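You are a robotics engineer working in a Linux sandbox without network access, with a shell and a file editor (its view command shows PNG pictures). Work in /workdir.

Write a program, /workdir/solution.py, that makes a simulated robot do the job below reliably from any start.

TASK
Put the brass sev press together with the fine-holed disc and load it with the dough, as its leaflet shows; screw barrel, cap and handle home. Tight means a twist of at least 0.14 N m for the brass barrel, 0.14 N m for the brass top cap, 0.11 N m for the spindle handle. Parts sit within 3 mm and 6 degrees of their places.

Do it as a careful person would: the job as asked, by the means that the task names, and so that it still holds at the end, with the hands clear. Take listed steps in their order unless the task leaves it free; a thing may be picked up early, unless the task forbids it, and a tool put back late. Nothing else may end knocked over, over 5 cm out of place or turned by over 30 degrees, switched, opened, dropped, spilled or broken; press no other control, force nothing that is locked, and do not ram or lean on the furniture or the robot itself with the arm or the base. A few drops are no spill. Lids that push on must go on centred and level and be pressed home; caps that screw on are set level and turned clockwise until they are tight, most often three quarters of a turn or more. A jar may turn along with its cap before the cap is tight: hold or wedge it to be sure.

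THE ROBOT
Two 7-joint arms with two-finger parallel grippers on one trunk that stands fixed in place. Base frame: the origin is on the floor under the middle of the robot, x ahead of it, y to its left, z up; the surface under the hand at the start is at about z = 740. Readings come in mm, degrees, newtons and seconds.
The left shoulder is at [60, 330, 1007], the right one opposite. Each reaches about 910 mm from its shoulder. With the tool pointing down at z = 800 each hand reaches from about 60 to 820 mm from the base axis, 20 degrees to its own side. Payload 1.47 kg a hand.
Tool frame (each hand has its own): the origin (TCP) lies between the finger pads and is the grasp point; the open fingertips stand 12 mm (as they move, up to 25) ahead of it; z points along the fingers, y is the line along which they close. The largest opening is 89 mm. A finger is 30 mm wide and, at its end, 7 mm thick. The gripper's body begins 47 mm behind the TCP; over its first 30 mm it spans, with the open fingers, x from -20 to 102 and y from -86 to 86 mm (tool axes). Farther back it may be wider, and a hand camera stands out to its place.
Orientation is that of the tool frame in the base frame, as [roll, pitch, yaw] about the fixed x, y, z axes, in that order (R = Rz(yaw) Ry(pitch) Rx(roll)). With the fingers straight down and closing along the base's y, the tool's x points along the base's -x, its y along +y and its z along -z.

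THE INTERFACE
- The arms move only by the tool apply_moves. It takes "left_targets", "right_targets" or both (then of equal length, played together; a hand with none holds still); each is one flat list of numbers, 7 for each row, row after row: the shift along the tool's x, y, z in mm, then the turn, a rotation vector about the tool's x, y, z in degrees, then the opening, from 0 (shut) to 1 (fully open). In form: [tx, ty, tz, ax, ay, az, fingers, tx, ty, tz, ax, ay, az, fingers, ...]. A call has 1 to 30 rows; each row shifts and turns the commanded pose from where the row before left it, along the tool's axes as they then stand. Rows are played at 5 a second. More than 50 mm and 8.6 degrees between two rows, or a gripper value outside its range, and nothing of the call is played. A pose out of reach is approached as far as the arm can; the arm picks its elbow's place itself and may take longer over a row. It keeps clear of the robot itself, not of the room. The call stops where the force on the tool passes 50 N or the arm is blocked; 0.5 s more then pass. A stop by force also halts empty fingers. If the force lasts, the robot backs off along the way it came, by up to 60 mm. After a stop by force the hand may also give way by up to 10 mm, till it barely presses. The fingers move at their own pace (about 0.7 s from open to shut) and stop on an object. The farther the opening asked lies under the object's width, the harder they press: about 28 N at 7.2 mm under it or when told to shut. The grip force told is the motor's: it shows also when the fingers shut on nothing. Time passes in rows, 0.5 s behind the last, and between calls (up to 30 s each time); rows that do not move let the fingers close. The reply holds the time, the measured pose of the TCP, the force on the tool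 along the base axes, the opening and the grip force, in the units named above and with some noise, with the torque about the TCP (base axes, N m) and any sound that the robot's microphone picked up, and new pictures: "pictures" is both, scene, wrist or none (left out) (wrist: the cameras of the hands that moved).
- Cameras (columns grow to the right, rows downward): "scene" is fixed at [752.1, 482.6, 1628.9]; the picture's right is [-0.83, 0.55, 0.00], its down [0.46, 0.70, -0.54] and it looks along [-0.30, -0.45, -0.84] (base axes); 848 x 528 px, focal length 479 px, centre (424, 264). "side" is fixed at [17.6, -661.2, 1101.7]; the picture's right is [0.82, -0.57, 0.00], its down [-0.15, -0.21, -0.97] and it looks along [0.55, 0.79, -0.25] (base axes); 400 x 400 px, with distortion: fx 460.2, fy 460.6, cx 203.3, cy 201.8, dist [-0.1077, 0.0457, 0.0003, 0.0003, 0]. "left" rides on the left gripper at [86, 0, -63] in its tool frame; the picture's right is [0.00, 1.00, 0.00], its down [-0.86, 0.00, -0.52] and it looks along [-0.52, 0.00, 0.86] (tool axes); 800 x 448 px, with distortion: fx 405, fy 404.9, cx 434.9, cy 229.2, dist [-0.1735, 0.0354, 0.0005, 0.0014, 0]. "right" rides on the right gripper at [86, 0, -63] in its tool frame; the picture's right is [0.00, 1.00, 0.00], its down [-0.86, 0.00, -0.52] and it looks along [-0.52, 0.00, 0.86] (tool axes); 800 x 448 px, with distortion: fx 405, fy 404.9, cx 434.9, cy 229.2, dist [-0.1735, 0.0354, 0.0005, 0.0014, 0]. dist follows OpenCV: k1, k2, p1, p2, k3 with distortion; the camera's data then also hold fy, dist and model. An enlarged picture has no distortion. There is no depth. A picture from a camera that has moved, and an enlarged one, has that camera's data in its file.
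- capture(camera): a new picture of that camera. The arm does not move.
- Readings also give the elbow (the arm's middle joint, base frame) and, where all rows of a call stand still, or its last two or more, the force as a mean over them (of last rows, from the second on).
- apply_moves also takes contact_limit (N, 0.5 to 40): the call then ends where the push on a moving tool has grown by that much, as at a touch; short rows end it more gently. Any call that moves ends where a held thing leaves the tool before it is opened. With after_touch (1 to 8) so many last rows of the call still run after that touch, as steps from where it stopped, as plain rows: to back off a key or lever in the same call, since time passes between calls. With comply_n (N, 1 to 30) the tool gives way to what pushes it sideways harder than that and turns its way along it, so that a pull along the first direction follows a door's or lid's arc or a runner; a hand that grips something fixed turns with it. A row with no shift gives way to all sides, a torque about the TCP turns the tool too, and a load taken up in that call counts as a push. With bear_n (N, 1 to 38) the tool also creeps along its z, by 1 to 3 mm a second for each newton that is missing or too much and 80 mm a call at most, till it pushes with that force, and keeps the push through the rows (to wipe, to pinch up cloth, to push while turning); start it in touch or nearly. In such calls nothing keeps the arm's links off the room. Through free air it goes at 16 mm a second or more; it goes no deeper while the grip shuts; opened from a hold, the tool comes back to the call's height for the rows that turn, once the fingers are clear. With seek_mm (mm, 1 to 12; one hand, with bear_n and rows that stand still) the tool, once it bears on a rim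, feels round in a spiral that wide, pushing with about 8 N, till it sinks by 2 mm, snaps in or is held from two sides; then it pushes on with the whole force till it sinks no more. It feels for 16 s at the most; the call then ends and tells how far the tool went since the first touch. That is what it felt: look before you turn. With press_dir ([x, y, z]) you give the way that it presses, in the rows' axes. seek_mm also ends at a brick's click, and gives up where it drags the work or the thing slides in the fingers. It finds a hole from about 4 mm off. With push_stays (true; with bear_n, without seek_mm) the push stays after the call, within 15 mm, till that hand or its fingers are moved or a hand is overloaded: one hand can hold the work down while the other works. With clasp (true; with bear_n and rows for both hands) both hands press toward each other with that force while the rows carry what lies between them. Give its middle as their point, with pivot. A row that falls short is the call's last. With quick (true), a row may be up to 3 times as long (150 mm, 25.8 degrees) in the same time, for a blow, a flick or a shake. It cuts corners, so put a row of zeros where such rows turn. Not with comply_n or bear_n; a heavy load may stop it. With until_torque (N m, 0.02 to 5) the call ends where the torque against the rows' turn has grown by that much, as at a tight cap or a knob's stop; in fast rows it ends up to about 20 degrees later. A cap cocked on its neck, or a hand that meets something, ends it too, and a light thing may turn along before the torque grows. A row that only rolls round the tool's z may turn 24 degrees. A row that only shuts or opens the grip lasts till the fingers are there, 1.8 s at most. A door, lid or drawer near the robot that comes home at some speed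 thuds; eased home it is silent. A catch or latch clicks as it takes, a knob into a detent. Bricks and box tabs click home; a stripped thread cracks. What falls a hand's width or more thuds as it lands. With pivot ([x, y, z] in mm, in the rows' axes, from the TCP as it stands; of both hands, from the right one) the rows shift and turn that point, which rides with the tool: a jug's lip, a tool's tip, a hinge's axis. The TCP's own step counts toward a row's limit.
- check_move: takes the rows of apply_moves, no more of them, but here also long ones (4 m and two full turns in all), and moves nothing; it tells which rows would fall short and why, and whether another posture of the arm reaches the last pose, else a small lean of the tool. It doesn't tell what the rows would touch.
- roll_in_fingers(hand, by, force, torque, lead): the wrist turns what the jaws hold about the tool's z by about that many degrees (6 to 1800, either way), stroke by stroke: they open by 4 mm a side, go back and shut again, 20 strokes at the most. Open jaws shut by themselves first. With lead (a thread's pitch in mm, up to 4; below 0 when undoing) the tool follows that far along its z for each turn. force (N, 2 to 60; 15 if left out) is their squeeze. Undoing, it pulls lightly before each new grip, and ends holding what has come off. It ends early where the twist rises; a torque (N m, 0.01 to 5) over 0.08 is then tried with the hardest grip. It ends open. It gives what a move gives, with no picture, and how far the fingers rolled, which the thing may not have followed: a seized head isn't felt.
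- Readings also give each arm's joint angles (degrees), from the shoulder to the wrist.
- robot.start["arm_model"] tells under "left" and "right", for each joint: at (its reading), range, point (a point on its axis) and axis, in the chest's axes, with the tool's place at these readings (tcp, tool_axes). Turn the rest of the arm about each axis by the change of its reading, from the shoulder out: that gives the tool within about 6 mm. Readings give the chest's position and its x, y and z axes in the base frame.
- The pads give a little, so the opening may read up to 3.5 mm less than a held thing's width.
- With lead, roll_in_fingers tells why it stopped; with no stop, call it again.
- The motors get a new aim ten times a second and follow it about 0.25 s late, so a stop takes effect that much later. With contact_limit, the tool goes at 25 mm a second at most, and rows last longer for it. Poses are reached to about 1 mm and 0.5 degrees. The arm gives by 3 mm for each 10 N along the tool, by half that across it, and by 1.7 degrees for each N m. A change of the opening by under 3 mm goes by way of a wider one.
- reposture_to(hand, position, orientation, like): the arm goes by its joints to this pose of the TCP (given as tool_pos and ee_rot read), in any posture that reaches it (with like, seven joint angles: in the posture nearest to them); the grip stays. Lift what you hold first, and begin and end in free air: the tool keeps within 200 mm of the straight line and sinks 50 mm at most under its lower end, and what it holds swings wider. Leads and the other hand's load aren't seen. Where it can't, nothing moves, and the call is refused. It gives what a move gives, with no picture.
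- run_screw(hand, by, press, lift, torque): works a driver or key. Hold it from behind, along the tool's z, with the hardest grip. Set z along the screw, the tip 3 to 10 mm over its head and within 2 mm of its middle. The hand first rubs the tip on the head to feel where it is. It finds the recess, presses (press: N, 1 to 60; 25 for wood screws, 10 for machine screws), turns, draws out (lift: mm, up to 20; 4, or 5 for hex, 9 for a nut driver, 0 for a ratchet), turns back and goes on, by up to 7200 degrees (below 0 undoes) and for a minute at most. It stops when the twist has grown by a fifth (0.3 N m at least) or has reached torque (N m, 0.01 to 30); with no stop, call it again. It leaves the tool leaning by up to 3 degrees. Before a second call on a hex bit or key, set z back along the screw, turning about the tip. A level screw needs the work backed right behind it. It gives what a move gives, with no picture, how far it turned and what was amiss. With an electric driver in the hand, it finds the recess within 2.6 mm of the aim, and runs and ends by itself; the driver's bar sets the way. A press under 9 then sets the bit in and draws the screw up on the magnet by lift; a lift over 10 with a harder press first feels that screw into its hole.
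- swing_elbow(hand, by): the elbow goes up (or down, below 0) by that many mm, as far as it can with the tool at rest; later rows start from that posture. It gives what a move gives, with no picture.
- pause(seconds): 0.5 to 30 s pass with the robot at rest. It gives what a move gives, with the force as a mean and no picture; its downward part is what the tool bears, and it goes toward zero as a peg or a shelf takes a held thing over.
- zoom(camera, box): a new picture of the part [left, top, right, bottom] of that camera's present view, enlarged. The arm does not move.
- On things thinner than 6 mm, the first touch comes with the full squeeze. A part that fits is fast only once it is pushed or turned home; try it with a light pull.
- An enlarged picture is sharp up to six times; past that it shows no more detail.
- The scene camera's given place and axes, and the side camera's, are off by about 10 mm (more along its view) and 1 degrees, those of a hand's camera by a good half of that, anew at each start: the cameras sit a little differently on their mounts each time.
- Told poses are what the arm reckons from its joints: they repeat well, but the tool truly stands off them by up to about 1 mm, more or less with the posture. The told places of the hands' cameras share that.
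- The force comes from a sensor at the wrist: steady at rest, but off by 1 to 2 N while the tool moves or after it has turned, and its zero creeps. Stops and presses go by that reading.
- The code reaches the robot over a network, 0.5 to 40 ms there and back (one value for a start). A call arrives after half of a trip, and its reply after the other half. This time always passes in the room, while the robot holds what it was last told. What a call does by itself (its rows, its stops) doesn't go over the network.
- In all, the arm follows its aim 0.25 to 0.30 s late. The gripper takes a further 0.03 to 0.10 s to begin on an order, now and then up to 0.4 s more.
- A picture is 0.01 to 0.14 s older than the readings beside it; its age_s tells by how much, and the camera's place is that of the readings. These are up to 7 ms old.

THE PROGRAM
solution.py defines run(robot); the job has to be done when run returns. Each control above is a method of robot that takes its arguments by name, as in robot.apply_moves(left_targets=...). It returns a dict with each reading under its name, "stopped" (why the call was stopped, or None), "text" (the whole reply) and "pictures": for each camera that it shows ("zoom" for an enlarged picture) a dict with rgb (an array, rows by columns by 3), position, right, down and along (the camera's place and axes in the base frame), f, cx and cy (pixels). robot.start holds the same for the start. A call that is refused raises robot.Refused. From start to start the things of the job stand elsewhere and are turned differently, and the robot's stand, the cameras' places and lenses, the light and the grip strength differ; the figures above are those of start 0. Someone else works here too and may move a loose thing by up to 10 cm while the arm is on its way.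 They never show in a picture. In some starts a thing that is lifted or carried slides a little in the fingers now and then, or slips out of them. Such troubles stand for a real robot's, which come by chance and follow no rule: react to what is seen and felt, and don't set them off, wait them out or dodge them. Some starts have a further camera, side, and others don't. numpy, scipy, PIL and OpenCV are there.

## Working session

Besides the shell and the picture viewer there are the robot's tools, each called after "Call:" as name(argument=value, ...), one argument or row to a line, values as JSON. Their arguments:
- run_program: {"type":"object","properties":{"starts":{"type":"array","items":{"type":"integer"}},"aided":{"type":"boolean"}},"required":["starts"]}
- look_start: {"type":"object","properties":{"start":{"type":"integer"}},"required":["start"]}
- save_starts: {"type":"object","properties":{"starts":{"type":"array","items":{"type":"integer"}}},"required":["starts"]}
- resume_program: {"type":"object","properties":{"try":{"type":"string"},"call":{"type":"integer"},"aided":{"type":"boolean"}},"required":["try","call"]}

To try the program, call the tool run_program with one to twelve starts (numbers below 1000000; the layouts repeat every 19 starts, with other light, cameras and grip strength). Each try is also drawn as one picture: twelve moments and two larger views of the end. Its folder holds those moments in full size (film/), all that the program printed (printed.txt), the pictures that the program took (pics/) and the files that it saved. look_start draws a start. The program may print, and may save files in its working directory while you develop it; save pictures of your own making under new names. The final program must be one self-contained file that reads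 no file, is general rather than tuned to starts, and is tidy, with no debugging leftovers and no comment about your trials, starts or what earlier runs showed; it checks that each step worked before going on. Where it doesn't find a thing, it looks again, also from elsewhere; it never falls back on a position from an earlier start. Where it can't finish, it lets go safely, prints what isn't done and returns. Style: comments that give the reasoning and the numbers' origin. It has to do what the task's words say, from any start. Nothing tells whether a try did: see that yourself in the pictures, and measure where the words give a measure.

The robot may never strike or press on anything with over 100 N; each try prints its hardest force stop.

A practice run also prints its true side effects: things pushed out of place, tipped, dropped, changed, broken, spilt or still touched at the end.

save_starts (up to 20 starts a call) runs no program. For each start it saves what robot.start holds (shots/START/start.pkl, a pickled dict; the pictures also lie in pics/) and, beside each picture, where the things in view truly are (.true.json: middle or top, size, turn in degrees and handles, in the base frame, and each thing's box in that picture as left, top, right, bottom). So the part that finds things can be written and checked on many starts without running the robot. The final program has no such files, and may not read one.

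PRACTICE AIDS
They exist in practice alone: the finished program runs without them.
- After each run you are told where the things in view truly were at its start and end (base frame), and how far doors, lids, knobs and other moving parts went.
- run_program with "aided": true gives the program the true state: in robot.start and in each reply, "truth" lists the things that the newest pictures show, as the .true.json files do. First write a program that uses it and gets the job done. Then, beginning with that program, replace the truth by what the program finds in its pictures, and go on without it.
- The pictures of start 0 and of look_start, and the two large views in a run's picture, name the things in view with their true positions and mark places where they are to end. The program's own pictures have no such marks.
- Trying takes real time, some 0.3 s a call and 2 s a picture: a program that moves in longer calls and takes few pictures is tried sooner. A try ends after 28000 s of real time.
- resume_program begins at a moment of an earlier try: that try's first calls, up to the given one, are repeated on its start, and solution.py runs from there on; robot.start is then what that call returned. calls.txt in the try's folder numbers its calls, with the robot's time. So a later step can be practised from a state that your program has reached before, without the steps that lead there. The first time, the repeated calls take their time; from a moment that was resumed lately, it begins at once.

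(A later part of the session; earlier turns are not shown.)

```bash
cd /workdir; wc -l src/*.py; cat build.sh; cat res.sh; cat src/c_arm.py
```

```text
  105 src/a_head.py
  172 src/b1_shapes.py
  210 src/b2_vision.py
  221 src/b3_search.py
  272 src/c_arm.py
  271 src/d_bench.py
  494 src/e_job.py
 1745 total
cd /workdir; cat src/a_head.py src/b*.py src/c_arm.py src/d_bench.py src/e_job.py "$@" > solution.py; python -c "import solution"; wc -l solution.py
# sh res.sh RUN CALL LAST [extra]
cd /workdir; python dev/mkresume.py $1 $2 $3; sh build.sh $4 dev/trace.py dev/resume.py

# ----------------------------------------------------------------------------
# Moving
# ----------------------------------------------------------------------------

class Rig:
    """The robot together with its newest readings."""

    def __init__(self, robot):
        self.robot = robot
        self.readings = robot.start

    def call(self, control, **arguments):
        try:
            reply = getattr(self.robot, control)(**arguments)
        except self.robot.Refused as refusal:
            raise Trouble(f"{control} was refused: {refusal}") from refusal
        if "left_tool_pos" in reply:
            self.readings = reply
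        return reply


class Arm:
    """One arm, driven by poses in the base frame.

    Its "heading" is the azimuth of the hand camera, counted from the line that
    runs from the shoulder to the hand. With the tool pointing down this is close
    to the angle of joint 7, so turning from one heading to another never runs
    that joint into its end.
    """

    def __init__(self, rig, side):
        start = rig.robot.start
        model = start["arm_model"][side]
        self.rig = rig
        self.side = side
        self.sign = 1.0 if side == "left" else -1.0
        self.shoulder = np.array(start["chest position"]) + np.array(model["point"][0]) @ start["chest axes"]
        self.wrist_sign = -np.sign(np.dot(model["axis"][6], model["tool_axes"][2]))
        self.opening = FULL_OPENING     # as last asked for
        self.bearing_down = False
        self.mount = np.zeros(6)        # how the camera sits off its told place: mm, degrees
        self.height_error = 0.0         # how much too high its told poses are
        self.first_view = View(start["pictures"][side], self)

    def reading(self, name):
        return np.array(self.rig.readings[f"{self.side}_{name}"], float)

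    @property
    def position(self):
        return self.reading("tool_pos")

    @property
    def axes(self):
        return Rotation.from_euler("xyz", self.reading("ee_rot"), degrees=True).as_matrix()

    @property
    def back(self):
        """The direction from the fingertips to the wrist."""
        return -self.axes[:, 2]

    @property
    def width(self):
        return float(self.reading("grip_width"))

    @property
    def wrist(self):
        """Joint 7, counted anticlockwise as seen from above."""
        return float(self.wrist_sign * self.reading("joint angles")[6])

    @property
    def heading(self):
        camera = azimuth(swing(self.back, UP) @ self.axes[:, 0])
        return self.wrist + wrap(camera - self.bearing(self.position) - self.wrist)

    def bearing(self, position):
        return azimuth(position - self.shoulder)

    def heading_toward(self, camera_azimuth, position):
        """The heading that has the camera toward an azimuth; the elbow lends the wrist 15 degrees outward."""
        return wrap(camera_azimuth - self.bearing(position) - 15.0 * self.sign) + 15.0 * self.sign

    def row(self, shift=(0, 0, 0), turn=(0, 0, 0)):
        return [*shift, *turn, self.opening / FULL_OPENING]

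    def targets(self, rows):
        return {f"{self.side}_targets": np.ravel(rows).tolist()}

    def play(self, rows, **options):
        """Plays rows, 30 to a call. Returns why they were stopped, or None."""
        for first in range(0, len(rows), 30):
            stopped = self.rig.call("apply_moves", **self.targets(rows[first:first + 30]), **options)["stopped"]
            if stopped:
                return stopped
        return None

    def rows_to(self, position, heading=None, back=UP, speed=150.0, eased=True, count=None):
        """Rows along the straight line to a pose. Without a heading the tool keeps its yaw."""
        here, axes = self.position, self.axes
        start, start_lean, start_yaw = here, swing_vector(UP, self.back), self.heading + self.bearing(here)
        turn = 0.0 if heading is None else heading + self.bearing(position) - start_yaw
        lean = swing_vector(UP, back) - start_lean
        # Five rows a second; easing makes the middle ones 1.5 times the mean, so
        # 5.5 degrees a row stays under the limit of 8.6.
        needed = int(max(np.linalg.norm(position - here) / (speed / 5), (abs(turn) + np.linalg.norm(lean)) / 5.5)) + 1
        rows = []
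        for share in np.linspace(0.0, 1.0, (count or needed) + 1)[1:]:
            if eased:
                share = share * share * (3 - 2 * share)
            point = start + share * (position - start)
            turned = rotation(start_lean + share * lean) @ tool_axes(start_yaw + share * turn)
            rows.append(self.row(axes.T @ (point - here),
                                 Rotation.from_matrix(axes.T @ turned).as_rotvec(degrees=True)))
            here, axes = point, turned
        return rows

    def stretch(self, position, back=UP):
        """How far the two long links have to span for a pose.

        By the arm's model the wrist lies 247 mm behind the TCP and 76 mm beside the tool's axis.
        """
        out = position + back * 247.0 - self.shoulder
        along = out @ back
        return float(np.hypot(along, np.linalg.norm(out - back * along) - 76.0))

    def reaches(self, position, back=UP):
        """Whether a pose is within the long links' span, which by the arm's model is up to 649 mm."""
        return 170.0 < self.stretch(position, back) < 645.0

    def within_reach(self, position, back=UP):
        """The position, drawn toward the shoulder as far as need be."""
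        places = (position + (self.shoulder - position) * LEVEL * share for share in np.arange(0.0, 1.0, 0.005))
        return next((place for place in places if self.reaches(place, back)), position)

    def can_go(self, position, heading, back, onward):
        """Whether the trunk and the joints' ends let the hand get to a pose, and from there on to another place."""
        axes = tool_axes(heading + self.bearing(position), back)
        rows = self.rows_to(position, heading, back, count=20) + [self.row((onward - position) @ axes / 4)] * 4
        return "every row is in reach" in self.rig.call("check_move", **self.targets(rows))["text"]

    def move(self, position, heading=None, back=UP, speed=150.0):
        """A move through free air. A second pass makes up for a start in touch with something."""
        for _ in range(2):
            stopped = self.play(self.rows_to(position, heading, back, speed))
            if stopped:
                raise Trouble(stopped)
            if np.linalg.norm(self.position - position) < 2.0:
                return
        if np.linalg.norm(self.position - position) > 5.0:
            raise Trouble(f"the {self.side} hand fell short of {np.round(position)}")

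    def feel_to(self, position, back=UP, speed=25.0, limit=4.0):
        """A slow move that ends at the first touch. Returns whether it touched."""
        stopped = self.play(self.rows_to(position, None, back, speed, eased=False), contact_limit=limit)
        if stopped and "as was asked" not in stopped:
            raise Trouble(stopped)
        return bool(stopped)

    def settle_at(self, position, back=UP, within=0.6):
        """Arrives within so many mm sideways.

        The joints stick and slip, so each arrival is some 0.4 mm off and a tiny step
        does nothing. Each correction therefore rides on a hop of 3 mm.
        """
        self.feel_to(position, back)
        for _ in range(5):
            error = (position - self.position) * LEVEL
            if np.linalg.norm(error) < within:
                break
            stopped = self.play([self.row(self.axes.T @ step) for step in (0.7 * error + 3 * UP, -3 * UP)])
            if stopped:
                raise Trouble(stopped)

    def unwind(self):
        """Turns joints 1 and 3 back; with the upper arm upright they wind up against each other, move by move."""
        joints = self.reading("joint angles")
        if abs(joints[2]) > 30.0:
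            lean = joints[1] * np.cos(np.radians(joints[2]))
            like = [self.bearing(self.position), lean, 0.0, joints[3], 0.0, joints[5], self.wrist_sign * self.heading]
            # The tool may sink by 50 mm meanwhile. If it is refused, the present posture will do for now.
            with suppress(Trouble):
                self.rise(TRAVEL_HEIGHT + 60.0)
                self.rig.call("reposture_to", hand=self.side, position=self.position.tolist(),
                              orientation=self.reading("ee_rot").tolist(), like=np.array(like).tolist())

    def rise(self, height):
        """Up until the TCP is at least that high."""
        if self.position[2] < height - 2.0:
            self.move(self.within_reach(at_height(self.position, height), self.back), back=self.back, speed=100.0)

    def grip(self, opening):
        self.opening = float(np.clip(opening, 0.0, FULL_OPENING))
        self.play([self.row()] * 2)

    def holds(self, width):
        """Whether the fingers have stopped on a thing that wide; the pads give up to 3.5 mm."""
        return self.width > self.opening + 1.5 and -3.5 < self.width - width < 2.5

    def roll(self, clockwise):
        """Turns the hand quickly about its own axis, in free air."""
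        count = int(abs(clockwise) / 22.0) + 1
        stopped = self.play([self.row(turn=(0, 0, clockwise / count))] * count + [self.row()])
        if stopped:
            raise Trouble(stopped)

    def bear(self, rows, force, **options):
        """Plays rows while pushing straight down with a force. The push stays afterwards.

        Under load the arm gives way mostly by pivoting at the shoulder. Its aim has
        to creep along that arc, or the push would also shove the work outward.
        """
        out = self.position - self.shoulder
        arc = unit(level_direction(azimuth(out)) * out[2] - UP * np.hypot(out[0], out[1]))
        self.bearing_down = True
        return self.play(rows, bear_n=force, press_dir=(self.axes.T @ arc).tolist(), push_stays=True, **options)

    def ease(self):
        """Takes a lasting push back; opened under it, the hand would plunge."""
        if self.bearing_down:
            self.bear([self.row()] * 6, 1.5)
            self.bearing_down = False

    def twist(self, centre, clockwise, force, step=8.4, **options):
        """Turns about the vertical through a point while bearing down. Returns whether the torque ended it."""
        if not self.bearing_down:
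            self.bear([self.row()] * 4, force)
        count = int(clockwise / step) + 1
        turn = self.axes.T @ -UP * clockwise / count
        # Gives way to the sideways force, by the stated 0.15 mm a newton, lest the work be dragged.
        give = self.axes.T @ (0.15 * self.reading("force") * LEVEL)
        pivot = self.axes.T @ ((centre - self.position) * LEVEL)
        rows = [self.row(give, turn)] + [self.row(turn=turn)] * (count - 1)
        stopped = self.bear(rows, force, pivot=pivot.tolist(), **options)
        if stopped and "torque grew" not in stopped:
            raise Trouble(stopped)
        return bool(stopped)

    def look(self):
        return View(self.rig.call("capture", camera=self.side)["pictures"][self.side], self)

    def zoom(self, part, margin, *more):
        """An enlarged view of a part and any more points, with so many mm to spare all round."""
        # The camera rides on the tool, so the start's view serves to place the box.
        camera = self.first_view
        camera.set_mount(self.mount)
        points = (np.vstack([part.skeleton(), *more]) - self.position) @ self.axes
        points = points @ camera.tool[1].T + camera.tool[0]
        pixels, spare = camera.project(points), margin * camera.scale(points.mean(0))
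        box = np.clip([pixels.min(0) - spare, pixels.max(0) + spare], 0, camera.rgb.shape[1::-1]).astype(int)
        if np.any(box[1] - box[0] < 16):
            return self.look()
        return View(self.rig.call("zoom", camera=self.side, box=box.ravel().tolist())["pictures"]["zoom"], self)


def gripper_boxes(opening):
    """Opposite corners, in the tool's frame, of boxes round one half of the gripper."""
    return np.array([((-15, opening / 2, -20), (15, opening / 2 + 14, tip_reach(opening))),     # finger
                     ((-20, -50, -50), (20, opening / 2 + 42, -18)),                           # its links
                     ((-22, -50, -80), (22, 86, -47)),                                         # body
                     ((-50, -50, -300), (50, 55, -80)),                                        # wrist
                     ((0, -50, -300), (104, 30, -45)),                                         # camera
                     ((0, -50, -45), (65, 15, -12)),                                           # its line of sight
                     ((-120, -50, -300), (120, 120, -200))])                                   # forearm's end


def clearance(position, axes, opening, points):
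    """How far the gripper, at a pose and on its way there along its z, stays from some points."""
    local = (points - position) @ axes
    local[:, 1] = np.abs(local[:, 1])
    boxes = gripper_boxes(opening)
    beyond = np.maximum(boxes[:, :1] - local, local - boxes[:, 1:])
    return float(np.min(np.linalg.norm(np.maximum(beyond, 0), axis=2) + np.minimum(beyond.max(2), 0)))
```

```bash
cd /workdir; cat src/d_bench.py
```

```text
# ----------------------------------------------------------------------------
# Knowing where things are
# ----------------------------------------------------------------------------

STEPS = ("disc", "barrel", "dough", "piston", "cap", "handle")

# The height of each part's foot over the ring's foot in the finished press.
HOME = {"ring": 0.0, "disc": 8.0, "barrel": 10.8, "dough": 9.5, "piston": 69.3, "cap": 94.0, "handle": 99.0}

# The tilts at which a part can come to rest: on the board's edge or the block's, on its side, upside down.
FALLEN_TILTS = {"disc": (0, 15, 30), "barrel": (15, 75, 90, 105, 180), "dough": (20, 75, 90), "handle": (75, 88, 100),
                "piston": (20, 40, 90, 110, 130, 150, 180), "cap": (15, 30, 90, 155, 180)}


class Bench:
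    """The two arms and what they have found out about the table."""

    def __init__(self, robot):
        self.rig = Rig(robot)
        self.arms = [Arm(self.rig, "right"), Arm(self.rig, "left")]
        self.arm = None         # the arm at work; the other one is parked
        self.board = Board()
        self.loose = {}         # the parts that lie about, by name
        self.others = []        # the spare discs and the handle's stand
        self.base = None        # the foot of the ring
        self.block = None       # where it stood at first, on its block
        self.built = ["ring"]
        self.in_hand = None     # the part that the working hand holds, in the tool's frame
        for picture in robot.start["pictures"].values():
            self.board.add(View(picture))

    def at_home(self, name):
        return Part(name, self.base + UP * HOME[name])

    def press(self):
        """The outer parts of the press as it now stands, from the bottom up."""
        if self.base is None:
            return []
        return [self.at_home(name) for name in self.built if name in ("ring", "barrel", "cap")]

    def things(self, but=None):
        """All that is known to stand on the table, but for the named loose part or the "press"."""
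        loose = [part for name, part in self.loose.items() if name != but]
        return loose + self.others + (self.press() if but != "press" else [])

    def on_press(self, part):
        return np.linalg.norm((part.middle - self.base) * LEVEL) < self.at_home("ring").radius + 5.0

    def around(self, part):
        """The things that may hide some of a part from a camera."""
        things = [thing for thing in self.things()
                  if thing.name != part.name and np.linalg.norm(thing.middle - part.middle) < 130.0]
        if part.name == "ring" and "disc" in self.built:
            things.append(Part("disc", part.at(HOME["disc"])))
        return things

    def obstacles(self, but=None, block=False):
        """Points on all the things, on the leaflet that leans back from just beyond the board, and on the block."""
        far = self.board.middle + level_direction(0) * (self.board.extent(level_direction(0)) + 25.0)
        if but in self.loose:
            far[0] = max(far[0], self.loose[but].middle[0] + 20.0)
        leaflet = far + leaning(0, 36) * 330.0 + grid(330.0, 15.0, np.array([leaning(0, 36), level_direction(90)]))
        points = [leaflet[leaflet[:, 2] < SURVEY_HEIGHT]] + [part.skeleton()[::2] for part in self.things(but)]
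        if block:
            points.append(self.board.block_top(self.block, 120.0))
        return np.vstack(points)

    def clearest_heading(self, position, opening, but=None, back=UP, near=0.0, headings=range(-120, 121, 10)):
        """The heading that keeps the gripper farthest from other things; 25 mm counts as far enough."""
        points = self.obstacles(but)
        return max(headings, key=lambda heading: -abs(heading - near) / 40 + min(25.0, clearance(
            position, tool_axes(heading + self.arm.bearing(position), back), opening, points)))

    def nearest_arm(self, point):
        return min(self.arms, key=lambda arm: np.linalg.norm(point - arm.shoulder))

    def park(self, arm):
        """Takes an arm out of the other one's way, to the front of its own shoulder."""
        arm.rise(TRAVEL_HEIGHT)
        place = arm.shoulder + [300.0, arm.sign * 40.0 + 0.6 * self.board.middle[1], 0.0]
        arm.move(at_height(place, SURVEY_HEIGHT), arm.sign * 90)
        arm.unwind()

    def use(self, arm):
        if arm is not self.arm:
            other = self.arms[arm is self.arms[0]]
            self.park(other)
            self.arm = arm
            if self.base is not None:
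                self.base[2] += arm.height_error - other.height_error

    def viewpoints(self, arm):
        """Places and headings from which an arm sees its half of the board; the first two cover all of it."""
        end = self.board.extent(level_direction(90))
        for ahead, aside, camera in ((0, 90, 90), (0, end - 30, 90), (130, end - 110, 0), (130, 50, 0),
                                     (-30, end - 130, -90), (-30, 0, -90)):
            place = arm.within_reach(at_height(self.board.middle + [ahead, arm.sign * aside, 0], SURVEY_HEIGHT))
            yield place, np.clip(wrap(arm.sign * camera - arm.bearing(place)), -120, 120)

    def view_from(self, arm, place, heading):
        self.use(arm)
        arm.rise(TRAVEL_HEIGHT)
        if self.in_hand is None:
            arm.opening = FULL_OPENING
        arm.move(place, heading)
        arm.unwind()
        view = arm.look()
        self.board.add(view)
        return view

    def confirm(self, guess, reach, lean=0.0):
        """Looks closely at a supposed part. Returns its pose, or None if it isn't there."""
        view = self.arm.zoom(guess, reach + 6.0)
        part = recognise(view, guess, reach, lean, self.around(guess))
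        return part if is_sure(view, part) else None

    def find_press(self):
        """Finds the ring, or the press so far as it is built, anywhere on the board."""
        name = [name for name in self.built if name in ("ring", "barrel", "cap")][-1]
        level = BLOCK_TOP + HOME[name]
        self.base = None
        for viewpoint in self.viewpoints(self.arm):
            view = self.view_from(self.arm, *viewpoint)
            spots = spots_in(view, self.board, Part(name, UP * level).middle[2], 0.0)
            for guess in best_guesses(view, name, level, spots, [np.eye(3)]):
                part = self.confirm(guess, 16.0)
                if part:
                    ground = min(BLOCK_TOP, BOARD_TOP, key=lambda top: abs(top + HOME[name] - part.foot[2]))
                    self.base = at_height(part.foot, ground + self.arm.height_error)
                    if self.block is None:
                        self.block = at_height(self.base, BLOCK_TOP)
                    return
        raise Trouble(f"the {name} is nowhere to be seen")

    def calibrate(self):
        """Learns how the working hand's camera sits, and where the ring is.

        Turning the hand over the ring shows the camera's sideways error; views from
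        two heights and off the middle show its tilt; a touch gives the true height.
        """
        arm, matches = self.arm, []

        def sight():
            ring = self.at_home("ring")
            view = arm.zoom(ring, 22.0)
            seen = recognise(view, ring, 22.0)
            if seen.support > SURE:
                matches.append(EdgeMatch(view, seen, 0.6))
                mount, ring, misfit = fit_mount(matches, ring)
                if misfit > 1.0:
                    raise Trouble("the views of the ring don't agree")
                arm.mount, self.base = mount, ring.foot

        aside = level_direction(arm.bearing(self.base)) * -55.0
        arm.move(self.base + aside + UP * 190.0, arm.sign * 90)
        for turn in (90, 90, 0, -90, -90):
            sight()
            if turn:
                arm.roll(arm.sign * turn)
            else:
                arm.move(at_height(self.base, BLOCK_TOP + 110.0))
        sight()
        if len(matches) < 4:
            raise Trouble("the ring is hard to make out")

        # Opened to 52 mm, the fingertips come down on the ring's rim.
        touch = self.at_home("ring").top + UP * tip_reach(52.0)
        arm.opening = 52.0
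        arm.move(at_height(touch, BLOCK_TOP + 120.0), self.clearest_heading(touch, 52.0, "press", near=arm.heading))
        arm.feel_to(touch + UP * 4.0, limit=2.5)
        touched = arm.feel_to(touch - UP * 4.0, speed=5.0, limit=2.5)
        height = arm.position[2] - tip_reach(arm.width) - self.at_home("ring").height
        if not touched or abs(height - self.base[2]) > 3.5:
            raise Trouble("the ring's rim wasn't felt where it was seen")
        arm.height_error += height - self.base[2]
        self.base[2] = height
        sight()

    def scan(self, view, names, fallen=False):
        """Notes those of the named parts that a wide view from the working hand shows."""
        def search(tilts, margin):
            guesses = []
            for name in tilts.keys() & set(names) - self.loose.keys():
                # The discs are laid out on pedestals about as high as the block.
                level = BLOCK_TOP if name == "disc" and not fallen else BOARD_TOP
                poses = attitudes(tilts[name], 12.0)
                middle = Part(name, UP, poses[len(poses) // 2]).rested(level).middle
                spots = spots_in(view, self.board, middle[2], margin, self.things())
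                guesses += best_guesses(view, name, level, spots, poses)
            for guess in ranked(guesses):
                self.note(guess)

        if fallen:
            search(FALLEN_TILTS, 150.0)
            return
        if "handle" in names and not self.stand():
            names = [*names, "stand"]
        # Upright first: what is found so needn't be sought in other poses.
        search(dict.fromkeys(("disc", "barrel", "dough", "piston", "cap", "stand"), [0]), 40.0)
        if "handle" in names and self.stand() and view.shows(self.stand().at(95.0)):
            self.note(Part("handle", self.stand().foot))
        search({"cap": [18], "piston": [25]}, 40.0)

    def note(self, guess):
        """Looks closely at a guess and, if it holds, remembers the part."""
        for thing in self.things():
            if thing.name == guess.name != "disc" or np.linalg.norm(guess.middle - thing.middle) < thing.radius:
                return
        view, others = self.arm.zoom(guess, 14.0), self.around(guess)
        part = recognise(view, guess, 16.0, 10.0, others)
        # A pose that is half hidden behind a thing may merely borrow other edges. With so
        # many poses to try, a fallen part needs more to show for it.
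        in_sight = len(part.outline(view, others)[0]) / max(len(part.outline(view)[0]), 1)
        if part.support < SURE + 0.05 * part.fallen or in_sight < 0.6 + 0.15 * part.fallen:
            return
        # What has rolled may hang over the table's edge.
        if not TABLE_TOP - (30.0 if part.support > 0.9 else 10.0) < part.bottom < BLOCK_TOP + 15.0:
            return
        if part.name != "stand" and is_sure(view, part):
            self.loose[part.name] = part
        elif part.name == "stand" and abs(part.bottom - BOARD_TOP) < 8 or part.name == "disc" and is_steel(view, part):
            self.others.append(part)

    def stand(self):
        return next((thing for thing in self.others if thing.name == "stand"), None)

    def missing(self):
        return [name for name in STEPS if name not in self.built and name not in self.loose]

    def get_ready(self, arm):
        """Finds the ring and calibrates a hand on it."""
        self.use(arm)
        for attempt in range(4):
            try:
                if attempt or self.base is None:
                    self.find_press()
                    # An uncalibrated camera can't tell the block from the board; the touch can.
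                    self.base[2] = (BOARD_TOP if attempt == 2 else BLOCK_TOP) + arm.height_error
                self.calibrate()
                return
            except Trouble as trouble:
                print(f"Looking for the ring again: {trouble}.")
        raise Trouble("the foot ring could not be measured")

    def survey(self, arm):
        """Has a hand look over its half of the board."""
        for viewpoint in list(self.viewpoints(arm))[:2]:
            self.scan(self.view_from(arm, *viewpoint), self.missing())

    def search_for(self, name):
        """Looks for a part from where the hand is, and then from all the viewpoints."""
        def views():
            yield self.arm.look()
            arms = sorted(self.arms, key=lambda arm: arm is not self.arm)
            for some in (slice(2), slice(2, None)):
                for arm in arms:
                    for viewpoint in list(self.viewpoints(arm))[some]:
                        yield self.view_from(arm, *viewpoint)

        for view in views():
            if name == "disc":
                # Glare may have hidden the holes of a disc that was taken for a spare one.
                self.others = [thing for thing in self.others if thing.name != "disc"]
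            self.scan(view, self.missing())
            if name not in self.loose:
                self.scan(view, [name], fallen=True)
            if name in self.loose:
                return
        raise Trouble(f"the {name} is nowhere to be seen")
```

```bash
cd /workdir; cat src/e_job.py
```

```text
# ----------------------------------------------------------------------------
# Putting the press together
# ----------------------------------------------------------------------------

# How high over its foot the fingertips take a part, its width there, and the opening
# asked for: the thin disc and the soft dough get about half the full squeeze. On the
# barrel the tips are just over its collar and on the cap just over its lid, so that
# they can bear on these. The dough is held round its middle, where it can't swing.
Grip = namedtuple("Grip", "tips width opening")
GRIPS = {"ring": Grip(8.0, 59.0, 0.0), "disc": Grip(-2.5, 49.0, 43.0), "barrel": Grip(82.0, 50.0, 0.0),
         "dough": Grip(25.0, 40.0, 35.0), "piston": Grip(12.5, 14.0, 0.0), "cap": Grip(17.5, 22.0, 0.0),
         "handle": Grip(82.0, 16.0, 0.0)}

# A fallen part is taken across its waist: how far from its foot that may be, its width
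# there, and how far the hand may then lean before its wrist would meet the table.
Waist = namedtuple("Waist", "places width most_lean")
WAISTS = {"barrel": Waist((56.0, 46.0), 50.0, 85.0), "dough": Waist((38.0,), 40.0, 73.0),
          "piston": Waist((3.0,), 43.6, 68.0), "cap": Waist((8.0,), 59.0, 68.0),
          "handle": Waist((58.0, 48.0), 10.0, 90.0)}

# A thread's turns and pitch, the twist that the task calls tight, and the pushes with
# which it is run in and tightened. The ring slips on the block at about 0.008 N m for
# each newton on it, which also keeps a thread from being overdone. The handle has no
# shoulder to bear on and slides through the fingers above some 15 N.
Thread = namedtuple("Thread", "turns pitch tight push last_push")
THREADS = {"barrel": Thread(2, 2.0, 0.14, 26.0, 35.0), "cap": Thread(2, 2.0, 0.14, 24.0, 33.0),
           "handle": Thread(6, 1.5, 0.11, 10.0, 14.0)}


class Job(Bench):
    """The leaflet's steps."""

    def hold(self, part):
        self.in_hand = Part(part.name, (part.foot - self.arm.position) @ self.arm.axes, self.arm.axes.T @ part.axes)

    def held(self):
        return Part(self.in_hand.name, self.arm.position + self.arm.axes @ self.in_hand.foot,
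                    self.arm.axes @ self.in_hand.axes)

    def release(self, opening):
        self.arm.ease()
        self.arm.grip(opening)
        self.in_hand = None

    def grip_pose(self, part):
        """Where the TCP goes to take a part, and the tool's backward direction there."""
        arm, grip = self.arm, GRIPS[part.name]
        # The hand leans with a tilted part as far as the arm can follow.
        for lean in (*np.arange(part.tilt, 4.0, -5.0), 0.0):
            back = leaning(azimuth(part.up), lean)
            position = part.at(grip.tips + 4.0) + back * (tip_reach(grip.width) - 4.0)
            if not lean or arm.can_go(position + UP * 80.0, arm.heading, back, position):
                return position, back

    @staticmethod
    def bar_headings(arm, handle):
        """The two headings at which the handle's bar passes between the fingers."""
        heading = wrap(azimuth(handle.axes[:, 0]) - arm.bearing(handle.top))
        return [heading, wrap(heading + 180.0)]

    def approach(self, part, near):
        """Brings the working hand over a part, near some heading. Returns the part as seen from there, or None."""
        arm, name = self.arm, part.name
        position, back = (part.middle, UP) if part.fallen else self.grip_pose(part)
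        headings = range(-120, 121, 10)
        if name == "handle":
            headings = [heading for heading in self.bar_headings(arm, part) if abs(heading) < 130]
        heading = self.clearest_heading(position, GRIPS[name].width + 20.0, name, back, near, headings)
        hover = arm.within_reach(at_height(position + back * 40.0, max(TRAVEL_HEIGHT, position[2] + 50.0)), back)
        arm.rise(TRAVEL_HEIGHT)
        arm.unwind()
        arm.opening = FULL_OPENING
        arm.move(hover, heading + arm.bearing(position) - arm.bearing(hover), back)
        return self.confirm(part, 16.0, 20.0)

    def hover_over(self, name):
        """Brings the nearer hand over a loose part and makes sure of it. Returns the part."""
        for heading in (60.0, -40.0, 110.0, -100.0):
            if name not in self.loose:
                self.search_for(name)
            part = self.loose[name]
            self.use(self.nearest_arm(part.middle))
            seen = self.approach(part, heading)
            if seen is None:
                del self.loose[name]
                continue
            self.loose[name] = seen
            if np.linalg.norm(seen.middle - part.middle) < 12.0 and angle_between(seen.up, part.up) < 8.0:
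                return seen
        raise Trouble(f"the {name} isn't found again where it was seen")

    def close_on(self, part, width=None):
        grip = GRIPS[part.name]
        self.arm.grip(grip.opening)
        if not self.arm.holds(width or grip.width):
            raise Trouble(f"the fingers shut to {self.arm.width:.0f} mm on the {part.name}")
        self.hold(part)
        self.loose.pop(part.name, None)

    def reach_for(self, part, position, back):
        """Goes down to a place just short of a grip. Returns the part as seen from there."""
        if self.arm.feel_to(position, back):
            # Something is no longer where it was seen.
            self.loose.clear()
            for arm in self.arms:
                self.survey(arm)
            raise Trouble(f"the hand touched something on its way down to the {part.name}")
        seen = self.confirm(part, 5.0)
        if seen is None or np.linalg.norm(seen.middle - part.middle) > 7.0:
            raise Trouble(f"the {part.name} is no longer between the fingers")
        return seen

    def pick(self, part):
        """Takes a standing part from the hand's place over it."""
        arm = self.arm
        arm.grip(GRIPS[part.name].width + 22.0 if part.name != "handle" else 50.0)
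        position, back = self.grip_pose(part)
        part = self.reach_for(part, position + back * 5.0, back)
        position = self.grip_pose(part)[0]
        arm.settle_at(position + back * 3.0, back)
        arm.feel_to(position, back)
        self.close_on(part)

    @staticmethod
    def waist_position(part, place, back):
        """Where the TCP goes to take a fallen part."""
        waist, width = part.at(place), WAISTS[part.name].width
        # The tips go 7 mm past the widest place if their corners, when open, still clear the ground.
        corner = np.abs(tool_axes(azimuth(part.up), back)[2]) @ [15.0, width / 2 + 12.0, 0.0]
        return waist + back * (tip_reach(width) - min(7.0, (waist[2] - part.bottom - 1.0 - corner) / back[2]))

    @staticmethod
    def best_way(choices, purpose):
        """The best choice that an arm can follow; each begins with its merit, the arm and the way it has to go."""
        for _, arm, *way in sorted(choices, key=lambda choice: -choice[0])[:150]:
            if arm.can_go(*way[:4]):
                return arm, *way
        raise Trouble(f"there is no way to {purpose}")

    def pick_fallen(self, part):
        """Takes a fallen part across its waist, with the camera and the hand's lean toward its top."""
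        waist, points, choices = WAISTS[part.name], self.obstacles(part.name, block=True), []
        opening = waist.width + 15.0
        # The dough is the same either way up.
        ends = [part, part.moved(0, part.axes[:, 0] * 180.0)] if part.name == "dough" else [part]
        # What rolls may end against the leaflet, but can also be taken from one side.
        rolls = (0.0, -14.0, 14.0, -27.0, 27.0) if part.name in ("barrel", "dough") else (0.0,)
        for arm, end, place, lean, roll in product(self.arms, ends, waist.places, (0.0, 8.0, 16.0, 26.0), rolls):
            top = azimuth(end.up)
            back = rotation(level_direction(top) * roll) @ leaning(top, lean)
            position = self.waist_position(end, place, back)
            hover = position + back * (TRAVEL_HEIGHT - position[2]) / back[2]
            heading = arm.heading_toward(top, hover)
            if arm.reaches(hover, back):
                room = min(clearance(position, tool_axes(top, back), opening, points), 12.0)
                shortfall = max(end.tilt - lean - waist.most_lean, 0.0)
                merit = room - shortfall / 2 - (abs(lean - 16.0) + abs(roll)) / 8 - (heading / 90.0) ** 2
                choices.append((merit, arm, hover, heading, back, position, end, place))
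        arm, hover, heading, back, position, part, place = self.best_way(choices, f"take the {part.name}")
        self.use(arm)
        arm.opening = opening
        arm.move(hover, heading, back)
        part = self.reach_for(part, position + back * 12.0, back)
        if arm.feel_to(self.waist_position(part, place, back), back, speed=8.0):
            arm.move(arm.position + back * 2.5, back=back)
        self.close_on(part, waist.width)

    def put_down(self):
        """Stands the held part on a bare spot of the board, or the handle in its stand."""
        arm, part, choices = self.arm, self.in_hand, []
        stand = self.stand() if part.name == "handle" else None
        spots = [stand.top] if stand else [
            spot for spot in self.board.bare_spots()
            if all(np.linalg.norm((spot - thing.middle) * LEVEL) > 90.0 for thing in self.things())]
        lean = np.degrees(np.arctan2(part.up[0], -part.up[2]))
        lean = min(lean, WAISTS[part.name].most_lean) if lean > 40.0 else lean
        points = self.obstacles(block=True)
        high = TRAVEL_HEIGHT + (45.0 if lean > 40.0 else max(part.height - 20.0, 0.0))
        # A hand that leans far does so sideways, clear of the wrist's dead point in line with the forearm.
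        for spot, heading in product(spots, [side * turn for side in (-1, 1) for turn in range(60, 136, 15)]):
            back = leaning(heading + arm.bearing(spot), -lean)
            axes = tool_axes(heading + arm.bearing(spot), back)
            wrist_corner = [-50.0, 0.0, -80.0] @ axes[2] - 10.0
            position = at_height(spot - axes @ part.middle, spot[2] - min(*part.skeleton() @ axes[2], wrist_corner))
            if arm.reaches(position, back) and arm.reaches(at_height(position, high), back):
                room = min(clearance(position, axes, arm.width + 20.0, points), 30.0)
                merit = room - np.linalg.norm(position - arm.position) / 50 - abs(heading - arm.heading) / 50
                heading += arm.bearing(spot) - arm.bearing(position)
                choices.append((merit, arm, at_height(position, high), heading, back, position - UP * 5.0))
        arm.rise(high)
        _, hover, heading, back, position = self.best_way(choices, f"put the {part.name} down")
        arm.move(hover, heading, back)
        arm.move(position + UP * 30.0, back=back, speed=80.0)
        if stand:
            self.hold(self.confirm(self.held(), 6.0, 10.0) or self.held())
            if not any(self.lower_into(stand.top + offset, 16.0) for offset in spiral(14, 1.5)):
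                raise Trouble("the handle catches on its stand")
        else:
            arm.feel_to(position, back, speed=12.0, limit=3.0)
        self.release(arm.width + 20.0)
        arm.feel_to(arm.position + arm.back * 50.0, arm.back)
        arm.rise(high)
        arm.move(at_height(arm.position, TRAVEL_HEIGHT + 20.0))

    def draw_press_near(self):
        """Moves the press if a hand couldn't hold the handle over it, to within 45 mm of where it first stood."""
        def stretch(foot):
            return max(arm.stretch(foot + UP * 245.0) for arm in self.arms)

        goal = min([self.block, *self.board.block_top(self.block, 45.0, margin=32.0)],
                   key=lambda foot: max(stretch(foot), 630.0) + np.linalg.norm(foot - self.block) / 10)
        if stretch(self.base) < max(645.0, stretch(goal) + 8.0):
            return
        self.use(self.nearest_arm(self.base))
        arm, upper = self.arm, self.approach(self.press()[-1], 60.0)
        if upper is None:
            self.find_press()
            return
        self.pick(upper)
        place = at_height(goal, arm.position[2] + BLOCK_TOP - self.base[2])
        self.in_hand = None
        arm.rise(place[2] + 5.0)
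        arm.feel_to(place + UP * 5.0)
        arm.feel_to(at_height(arm.position, place[2] - 3.0), speed=8.0)
        self.release(arm.width + 16.0)
        self.base = at_height(arm.position, BLOCK_TOP + arm.height_error)

    def carry(self, foot):
        """Lifts the held part clear of what may be in its way and takes it, upright, to a place."""
        arm, part = self.arm, self.held()
        # A thing may have been moved by 100 mm since it was seen; the gripper is 60 mm wide of its axis.
        path = np.linspace(part.foot, foot, 20)
        tops = [thing.skeleton()[:, 2].max() for thing in self.things()
                if np.linalg.norm((path - thing.middle) * LEVEL, axis=1).min() < 160.0]
        clear = max(foot[2], max(tops, default=0.0) + 12.0)
        arm.rise(arm.position[2] + clear - part.bottom)
        position = foot + UP * self.in_hand.foot[2]
        unturned = arm.heading + arm.bearing(arm.position) - arm.bearing(position)
        heading = self.clearest_heading(position - UP * 15.0, arm.width, "press", near=unturned)
        arm.move(position + UP * (clear - foot[2]), heading)
        if clear > foot[2] + 2.0 and arm.feel_to(position):
            raise Trouble(f"the {part.name} touched something before it reached the press")

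    def measure_fit(self):
        """Measures the held part and the press under it in one picture."""
        guess, press = self.held(), self.press()
        view = self.arm.zoom(guess, 8.0, press[-1].top + grid(30.0, 30.0))
        part = recognise(view, guess, 4.0)
        if part.support < SURE + 0.05:
            part = max(part, recognise(view, guess, 14.0, 30.0), key=lambda each: each.support)
        if part.support < SURE - 0.1 or not self.arm.holds(GRIPS[part.name].width):
            raise Trouble(f"the {part.name} isn't seen in the fingers")
        self.hold(part)
        return self.track_press(view, [part])

    def track_press(self, view, others=()):
        """Corrects the press's place by a close view. Returns whether the view shows it."""
        upper = self.press()[-1]
        others = [*others, *self.around(upper)]
        upper = fit(view, slide(view, upper, grid(7.0, 0.7), others), np.array([2.0, 2.0, 0.1, 0, 0, 0]), others)
        # Half hidden and in the hand's shadow, it shows fewer edges than a part in the open.
        if upper.support > 0.45:
            self.base = at_height(upper.foot, self.base[2])
        return upper.support > 0.45

    def bring_to_press(self):
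        """Holds the part 14 mm over the press, from where the camera sees the mouth under it."""
        for _ in range(3):
            self.carry(self.press()[-1].top + UP * 14.0)
            if self.measure_fit():
                return
            self.find_press()
        raise Trouble("the press isn't seen under the hand")

    def lower_into(self, mouth, depth):
        """Lowers the held part upright into a mouth. Returns whether it went in that deep."""
        arm, part = self.arm, self.held()
        # A tilt under 1.2 degrees is within the error of measuring it.
        righting = swing(part.up, UP) if part.tilt > 1.2 else np.eye(3)
        back, position = righting @ arm.back, mouth + righting @ (arm.position - part.foot)
        arm.settle_at(position + UP * 3.0, back, within=0.35)
        arm.feel_to(at_height(arm.position, position[2] - depth), back, speed=12.0, limit=3.0)
        if arm.position[2] < position[2] - depth + 3.0:
            return True
        arm.rise(position[2] + 14.0)
        return False

    def insert(self):
        """Sets the held part on its thread, or lets it drop the last bit where the fingers can't follow."""
        name = self.in_hand.name
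        # If it catches on the rim, it is measured anew and tried a little to each side.
        for offset in spiral(9, 0.55):
            mouth = self.press()[-1].top
            if name in THREADS:
                depth = mouth[2] - self.at_home(name).foot[2] - THREADS[name].turns * THREADS[name].pitch
            else:
                depth = self.in_hand.foot[2] - tip_reach(self.arm.width) - 1.5
            if self.lower_into(mouth + offset, depth):
                break
            if not self.measure_fit():
                self.bring_to_press()
        else:
            raise Trouble(f"the {name} catches on the rim")
        if name not in THREADS:
            self.release(self.arm.width + 12.0)

    def inspect(self, name):
        """Looks down on the press from up to three sides. Returns the named part as it sits there, or None."""
        arm, home, mouth = self.arm, self.at_home(name), self.press()[-1].top
        place = at_height(mouth, max(TRAVEL_HEIGHT, mouth[2] + max(70.0, home.height + 25.0)))
        arm.rise(place[2])
        arm.opening = FULL_OPENING
        heading, sightings = np.clip(arm.heading, -120.0, 120.0), []
        for _ in range(3):
            # With the camera nearly overhead it sees down into the barrel.
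            aside = level_direction(heading + arm.bearing(place)) * (45.0 if name in ("dough", "piston") else 0.0)
            arm.move(place - aside, heading)
            view = arm.zoom(self.press()[-1], 12.0, mouth + UP * home.height * 0.8 + grid(30.0, 30.0))
            sightings.append(find_in_press(view, home, self.press()))
            if self.sits_right(sightings[-1]):
                return sightings[-1]
            heading = (heading + 200.0) % 240.0 - 120.0
        return best_of(filter(None, sightings))

    def nudge(self, disc):
        """Helps a disc that leans on the ring's rim to fall in, with the shut fingertips."""
        arm, mouth = self.arm, self.press()[-1].top
        offset = (disc.middle - mouth) * LEVEL
        start = mouth + unit(offset) * 19.0 + UP * (tip_reach(0.0) + 0.8)
        arm.opening = 0.0
        arm.move(at_height(start, arm.position[2]), self.clearest_heading(start, 0.0, "press", near=arm.heading))
        arm.feel_to(start + UP * 12.0)
        arm.feel_to(start, speed=6.0, limit=2.5)
        # Pressed level on the rim, its low edge comes out of the ring's hole, and it slides to the middle.
        arm.bear(arm.rows_to(arm.position - offset - unit(offset), speed=5.0, eased=False), 3.0)
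        arm.ease()
        arm.rise(start[2] + 50.0)
        arm.grip(FULL_OPENING)
        self.track_press(arm.zoom(self.press()[-1], 12.0))

    def regrip(self, name):
        """Lets go of a part on its thread, turns the hand back and takes hold again."""
        arm = self.arm
        if self.in_hand:
            self.let_go_of_thread()
        turn = 135.0 - arm.wrist
        if name == "handle":
            turn -= (arm.heading + turn - self.bar_headings(arm, self.loose[name])[0]) % 180.0
        arm.roll(-turn)
        part = self.see_on_thread(name)
        position = self.grip_pose(part)[0]
        arm.settle_at(position + UP * 3.0)
        arm.feel_to(position)
        self.close_on(part)

    def let_go_of_thread(self):
        """Opens the hand and lifts it off the shoulder that it bore on."""
        arm, part = self.arm, self.held()
        # The handle's bar needs the full opening to pass between the fingers.
        self.release(FULL_OPENING if part.name == "handle" else arm.width + 16.0)
        arm.rise(arm.position[2] + 8.0)
        self.loose[part.name] = part

    def see_on_thread(self, name):
        part = self.confirm(self.loose[name], 8.0)
        if part is None:
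            raise Trouble(f"the {name} isn't seen on its thread")
        self.loose[name] = part
        self.base = at_height(part.middle, self.base[2])
        return part

    def screw_home(self, name):
        arm, thread = self.arm, THREADS[name]
        turned, best_twist, tightenings = 0.0, 0.0, 0
        while tightenings < 5:
            if self.in_hand is None or arm.wrist < -115.0:
                self.regrip(name)
            # The torque's zero wanders as the wrist turns, so it is watched over short turns only.
            before = arm.heading
            resisted = arm.twist(self.held().middle, min(58.0, arm.wrist + 130.0), thread.push,
                                 until_torque=0.85 * thread.tight)
            turned += before - arm.heading
            if not resisted and turned < thread.turns * 360.0 + 30.0:
                continue
            tightenings += 1
            arm.bear([arm.row()] * 4, thread.last_push)
            for _ in range(2):
                arm.twist(self.held().middle, 6.0, thread.last_push, step=1.5)
            loaded = arm.reading("moment")[2]
            self.let_go_of_thread()
            best_twist = max(best_twist, loaded - arm.reading("moment")[2])
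            proud = self.see_on_thread(name).foot[2] - self.at_home(name).foot[2]
            # A quarter more than is asked covers the error of the reading.
            if proud < 2.0 and best_twist >= thread.tight * (1.25 if tightenings < 3 else 1.0):
                print(f"The {name} is home, twisted with {best_twist:.2f} N m.")
                return
        raise Trouble(f"the {name} stands {proud:.1f} mm proud after a twist of {best_twist:.2f} N m")

    def sits_right(self, part):
        """Whether a part lies in its place or, if it is screwed in, on its thread."""
        if part is None:
            return False
        thread = THREADS.get(part.name)
        offset = part.foot - self.at_home(part.name).foot
        return part.tilt < 5.0 and offset[2] < 2.5 + (thread.turns * thread.pitch if thread else 0.0)

    def set_in(self, name, retry):
        """Gets a part into its place or onto its thread."""
        if retry:
            # What has slipped mostly stands under the hand, but it may also have fallen into the press.
            self.scan(self.arm.look(), self.missing())
        if retry and (name not in self.loose or self.on_press(self.loose[name])):
            part = self.inspect(name)
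            if part:
                self.loose[name] = part
            if self.sits_right(part):
                return
            if part and name == "disc":
                self.nudge(part)
                return
        self.draw_press_near()
        part = self.hover_over(name)
        # A quarter turn at a time rights a part that lies upside down.
        for _ in range(3):
            if part.fallen:
                self.pick_fallen(part)
                self.put_down()
                part = self.hover_over(name)
        if part.fallen:
            raise Trouble(f"the {name} doesn't stay upright")
        self.pick(part)
        self.bring_to_press()
        self.insert()

    def install(self, name):
        """One step of the leaflet."""
        troubles = Counter()
        # Trying on is of no use once the same trouble has come four times.
        while sum(troubles.values()) < 10 and 4 not in troubles.values():
            seated = False
            try:
                self.set_in(name, retry=bool(troubles))
                seated = True
                if name in THREADS:
                    self.screw_home(name)
                elif not self.sits_right(self.inspect(name)):
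                    raise Trouble(f"the {name} isn't seen to lie in its place")
            except Trouble as trouble:
                print(f"Trouble with the {name}: {trouble}.")
                troubles[str(trouble)] += 1
                self.free_hand(put_down=not seated)
            else:
                self.loose.pop(name, None)
                self.built.append(name)
                return
        raise Trouble(f"the {name} could not be put in")

    def free_hand(self, put_down):
        """Lets go, after putting down what the hand may still carry, and lifts the hand clear."""
        arm = self.arm
        if put_down and self.in_hand and arm.width > arm.opening + 1.5:
            try:
                self.put_down()
            except Trouble as trouble:
                print(f"Setting it down here instead: {trouble}.")
                arm.feel_to(at_height(arm.position, BLOCK_TOP + 20.0), arm.back)
        self.release(arm.width + 12.0)
        arm.rise(max(TRAVEL_HEIGHT, min(arm.position[2] + 30.0, SURVEY_HEIGHT - 20.0)))

    def build(self):
        first = self.nearest_arm(self.board.middle)
        for arm in sorted(self.arms, key=lambda arm: arm is not first):
            self.get_ready(arm)
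            self.survey(arm)
        for name in STEPS:
            self.install(name)

    def withdraw(self):
        if self.arm:
            self.free_hand(put_down=True)
            self.park(self.arm)


def run(robot):
    job = Job(robot)
    for stage in (job.build, job.withdraw):
        try:
            stage()
        except Trouble as trouble:
            print(f"Stopped: {trouble}.")
    left = [name for name in STEPS if name not in job.built]
    print(f"Not done: {', '.join(left)}." if left else "The press is put together and loaded.")
```

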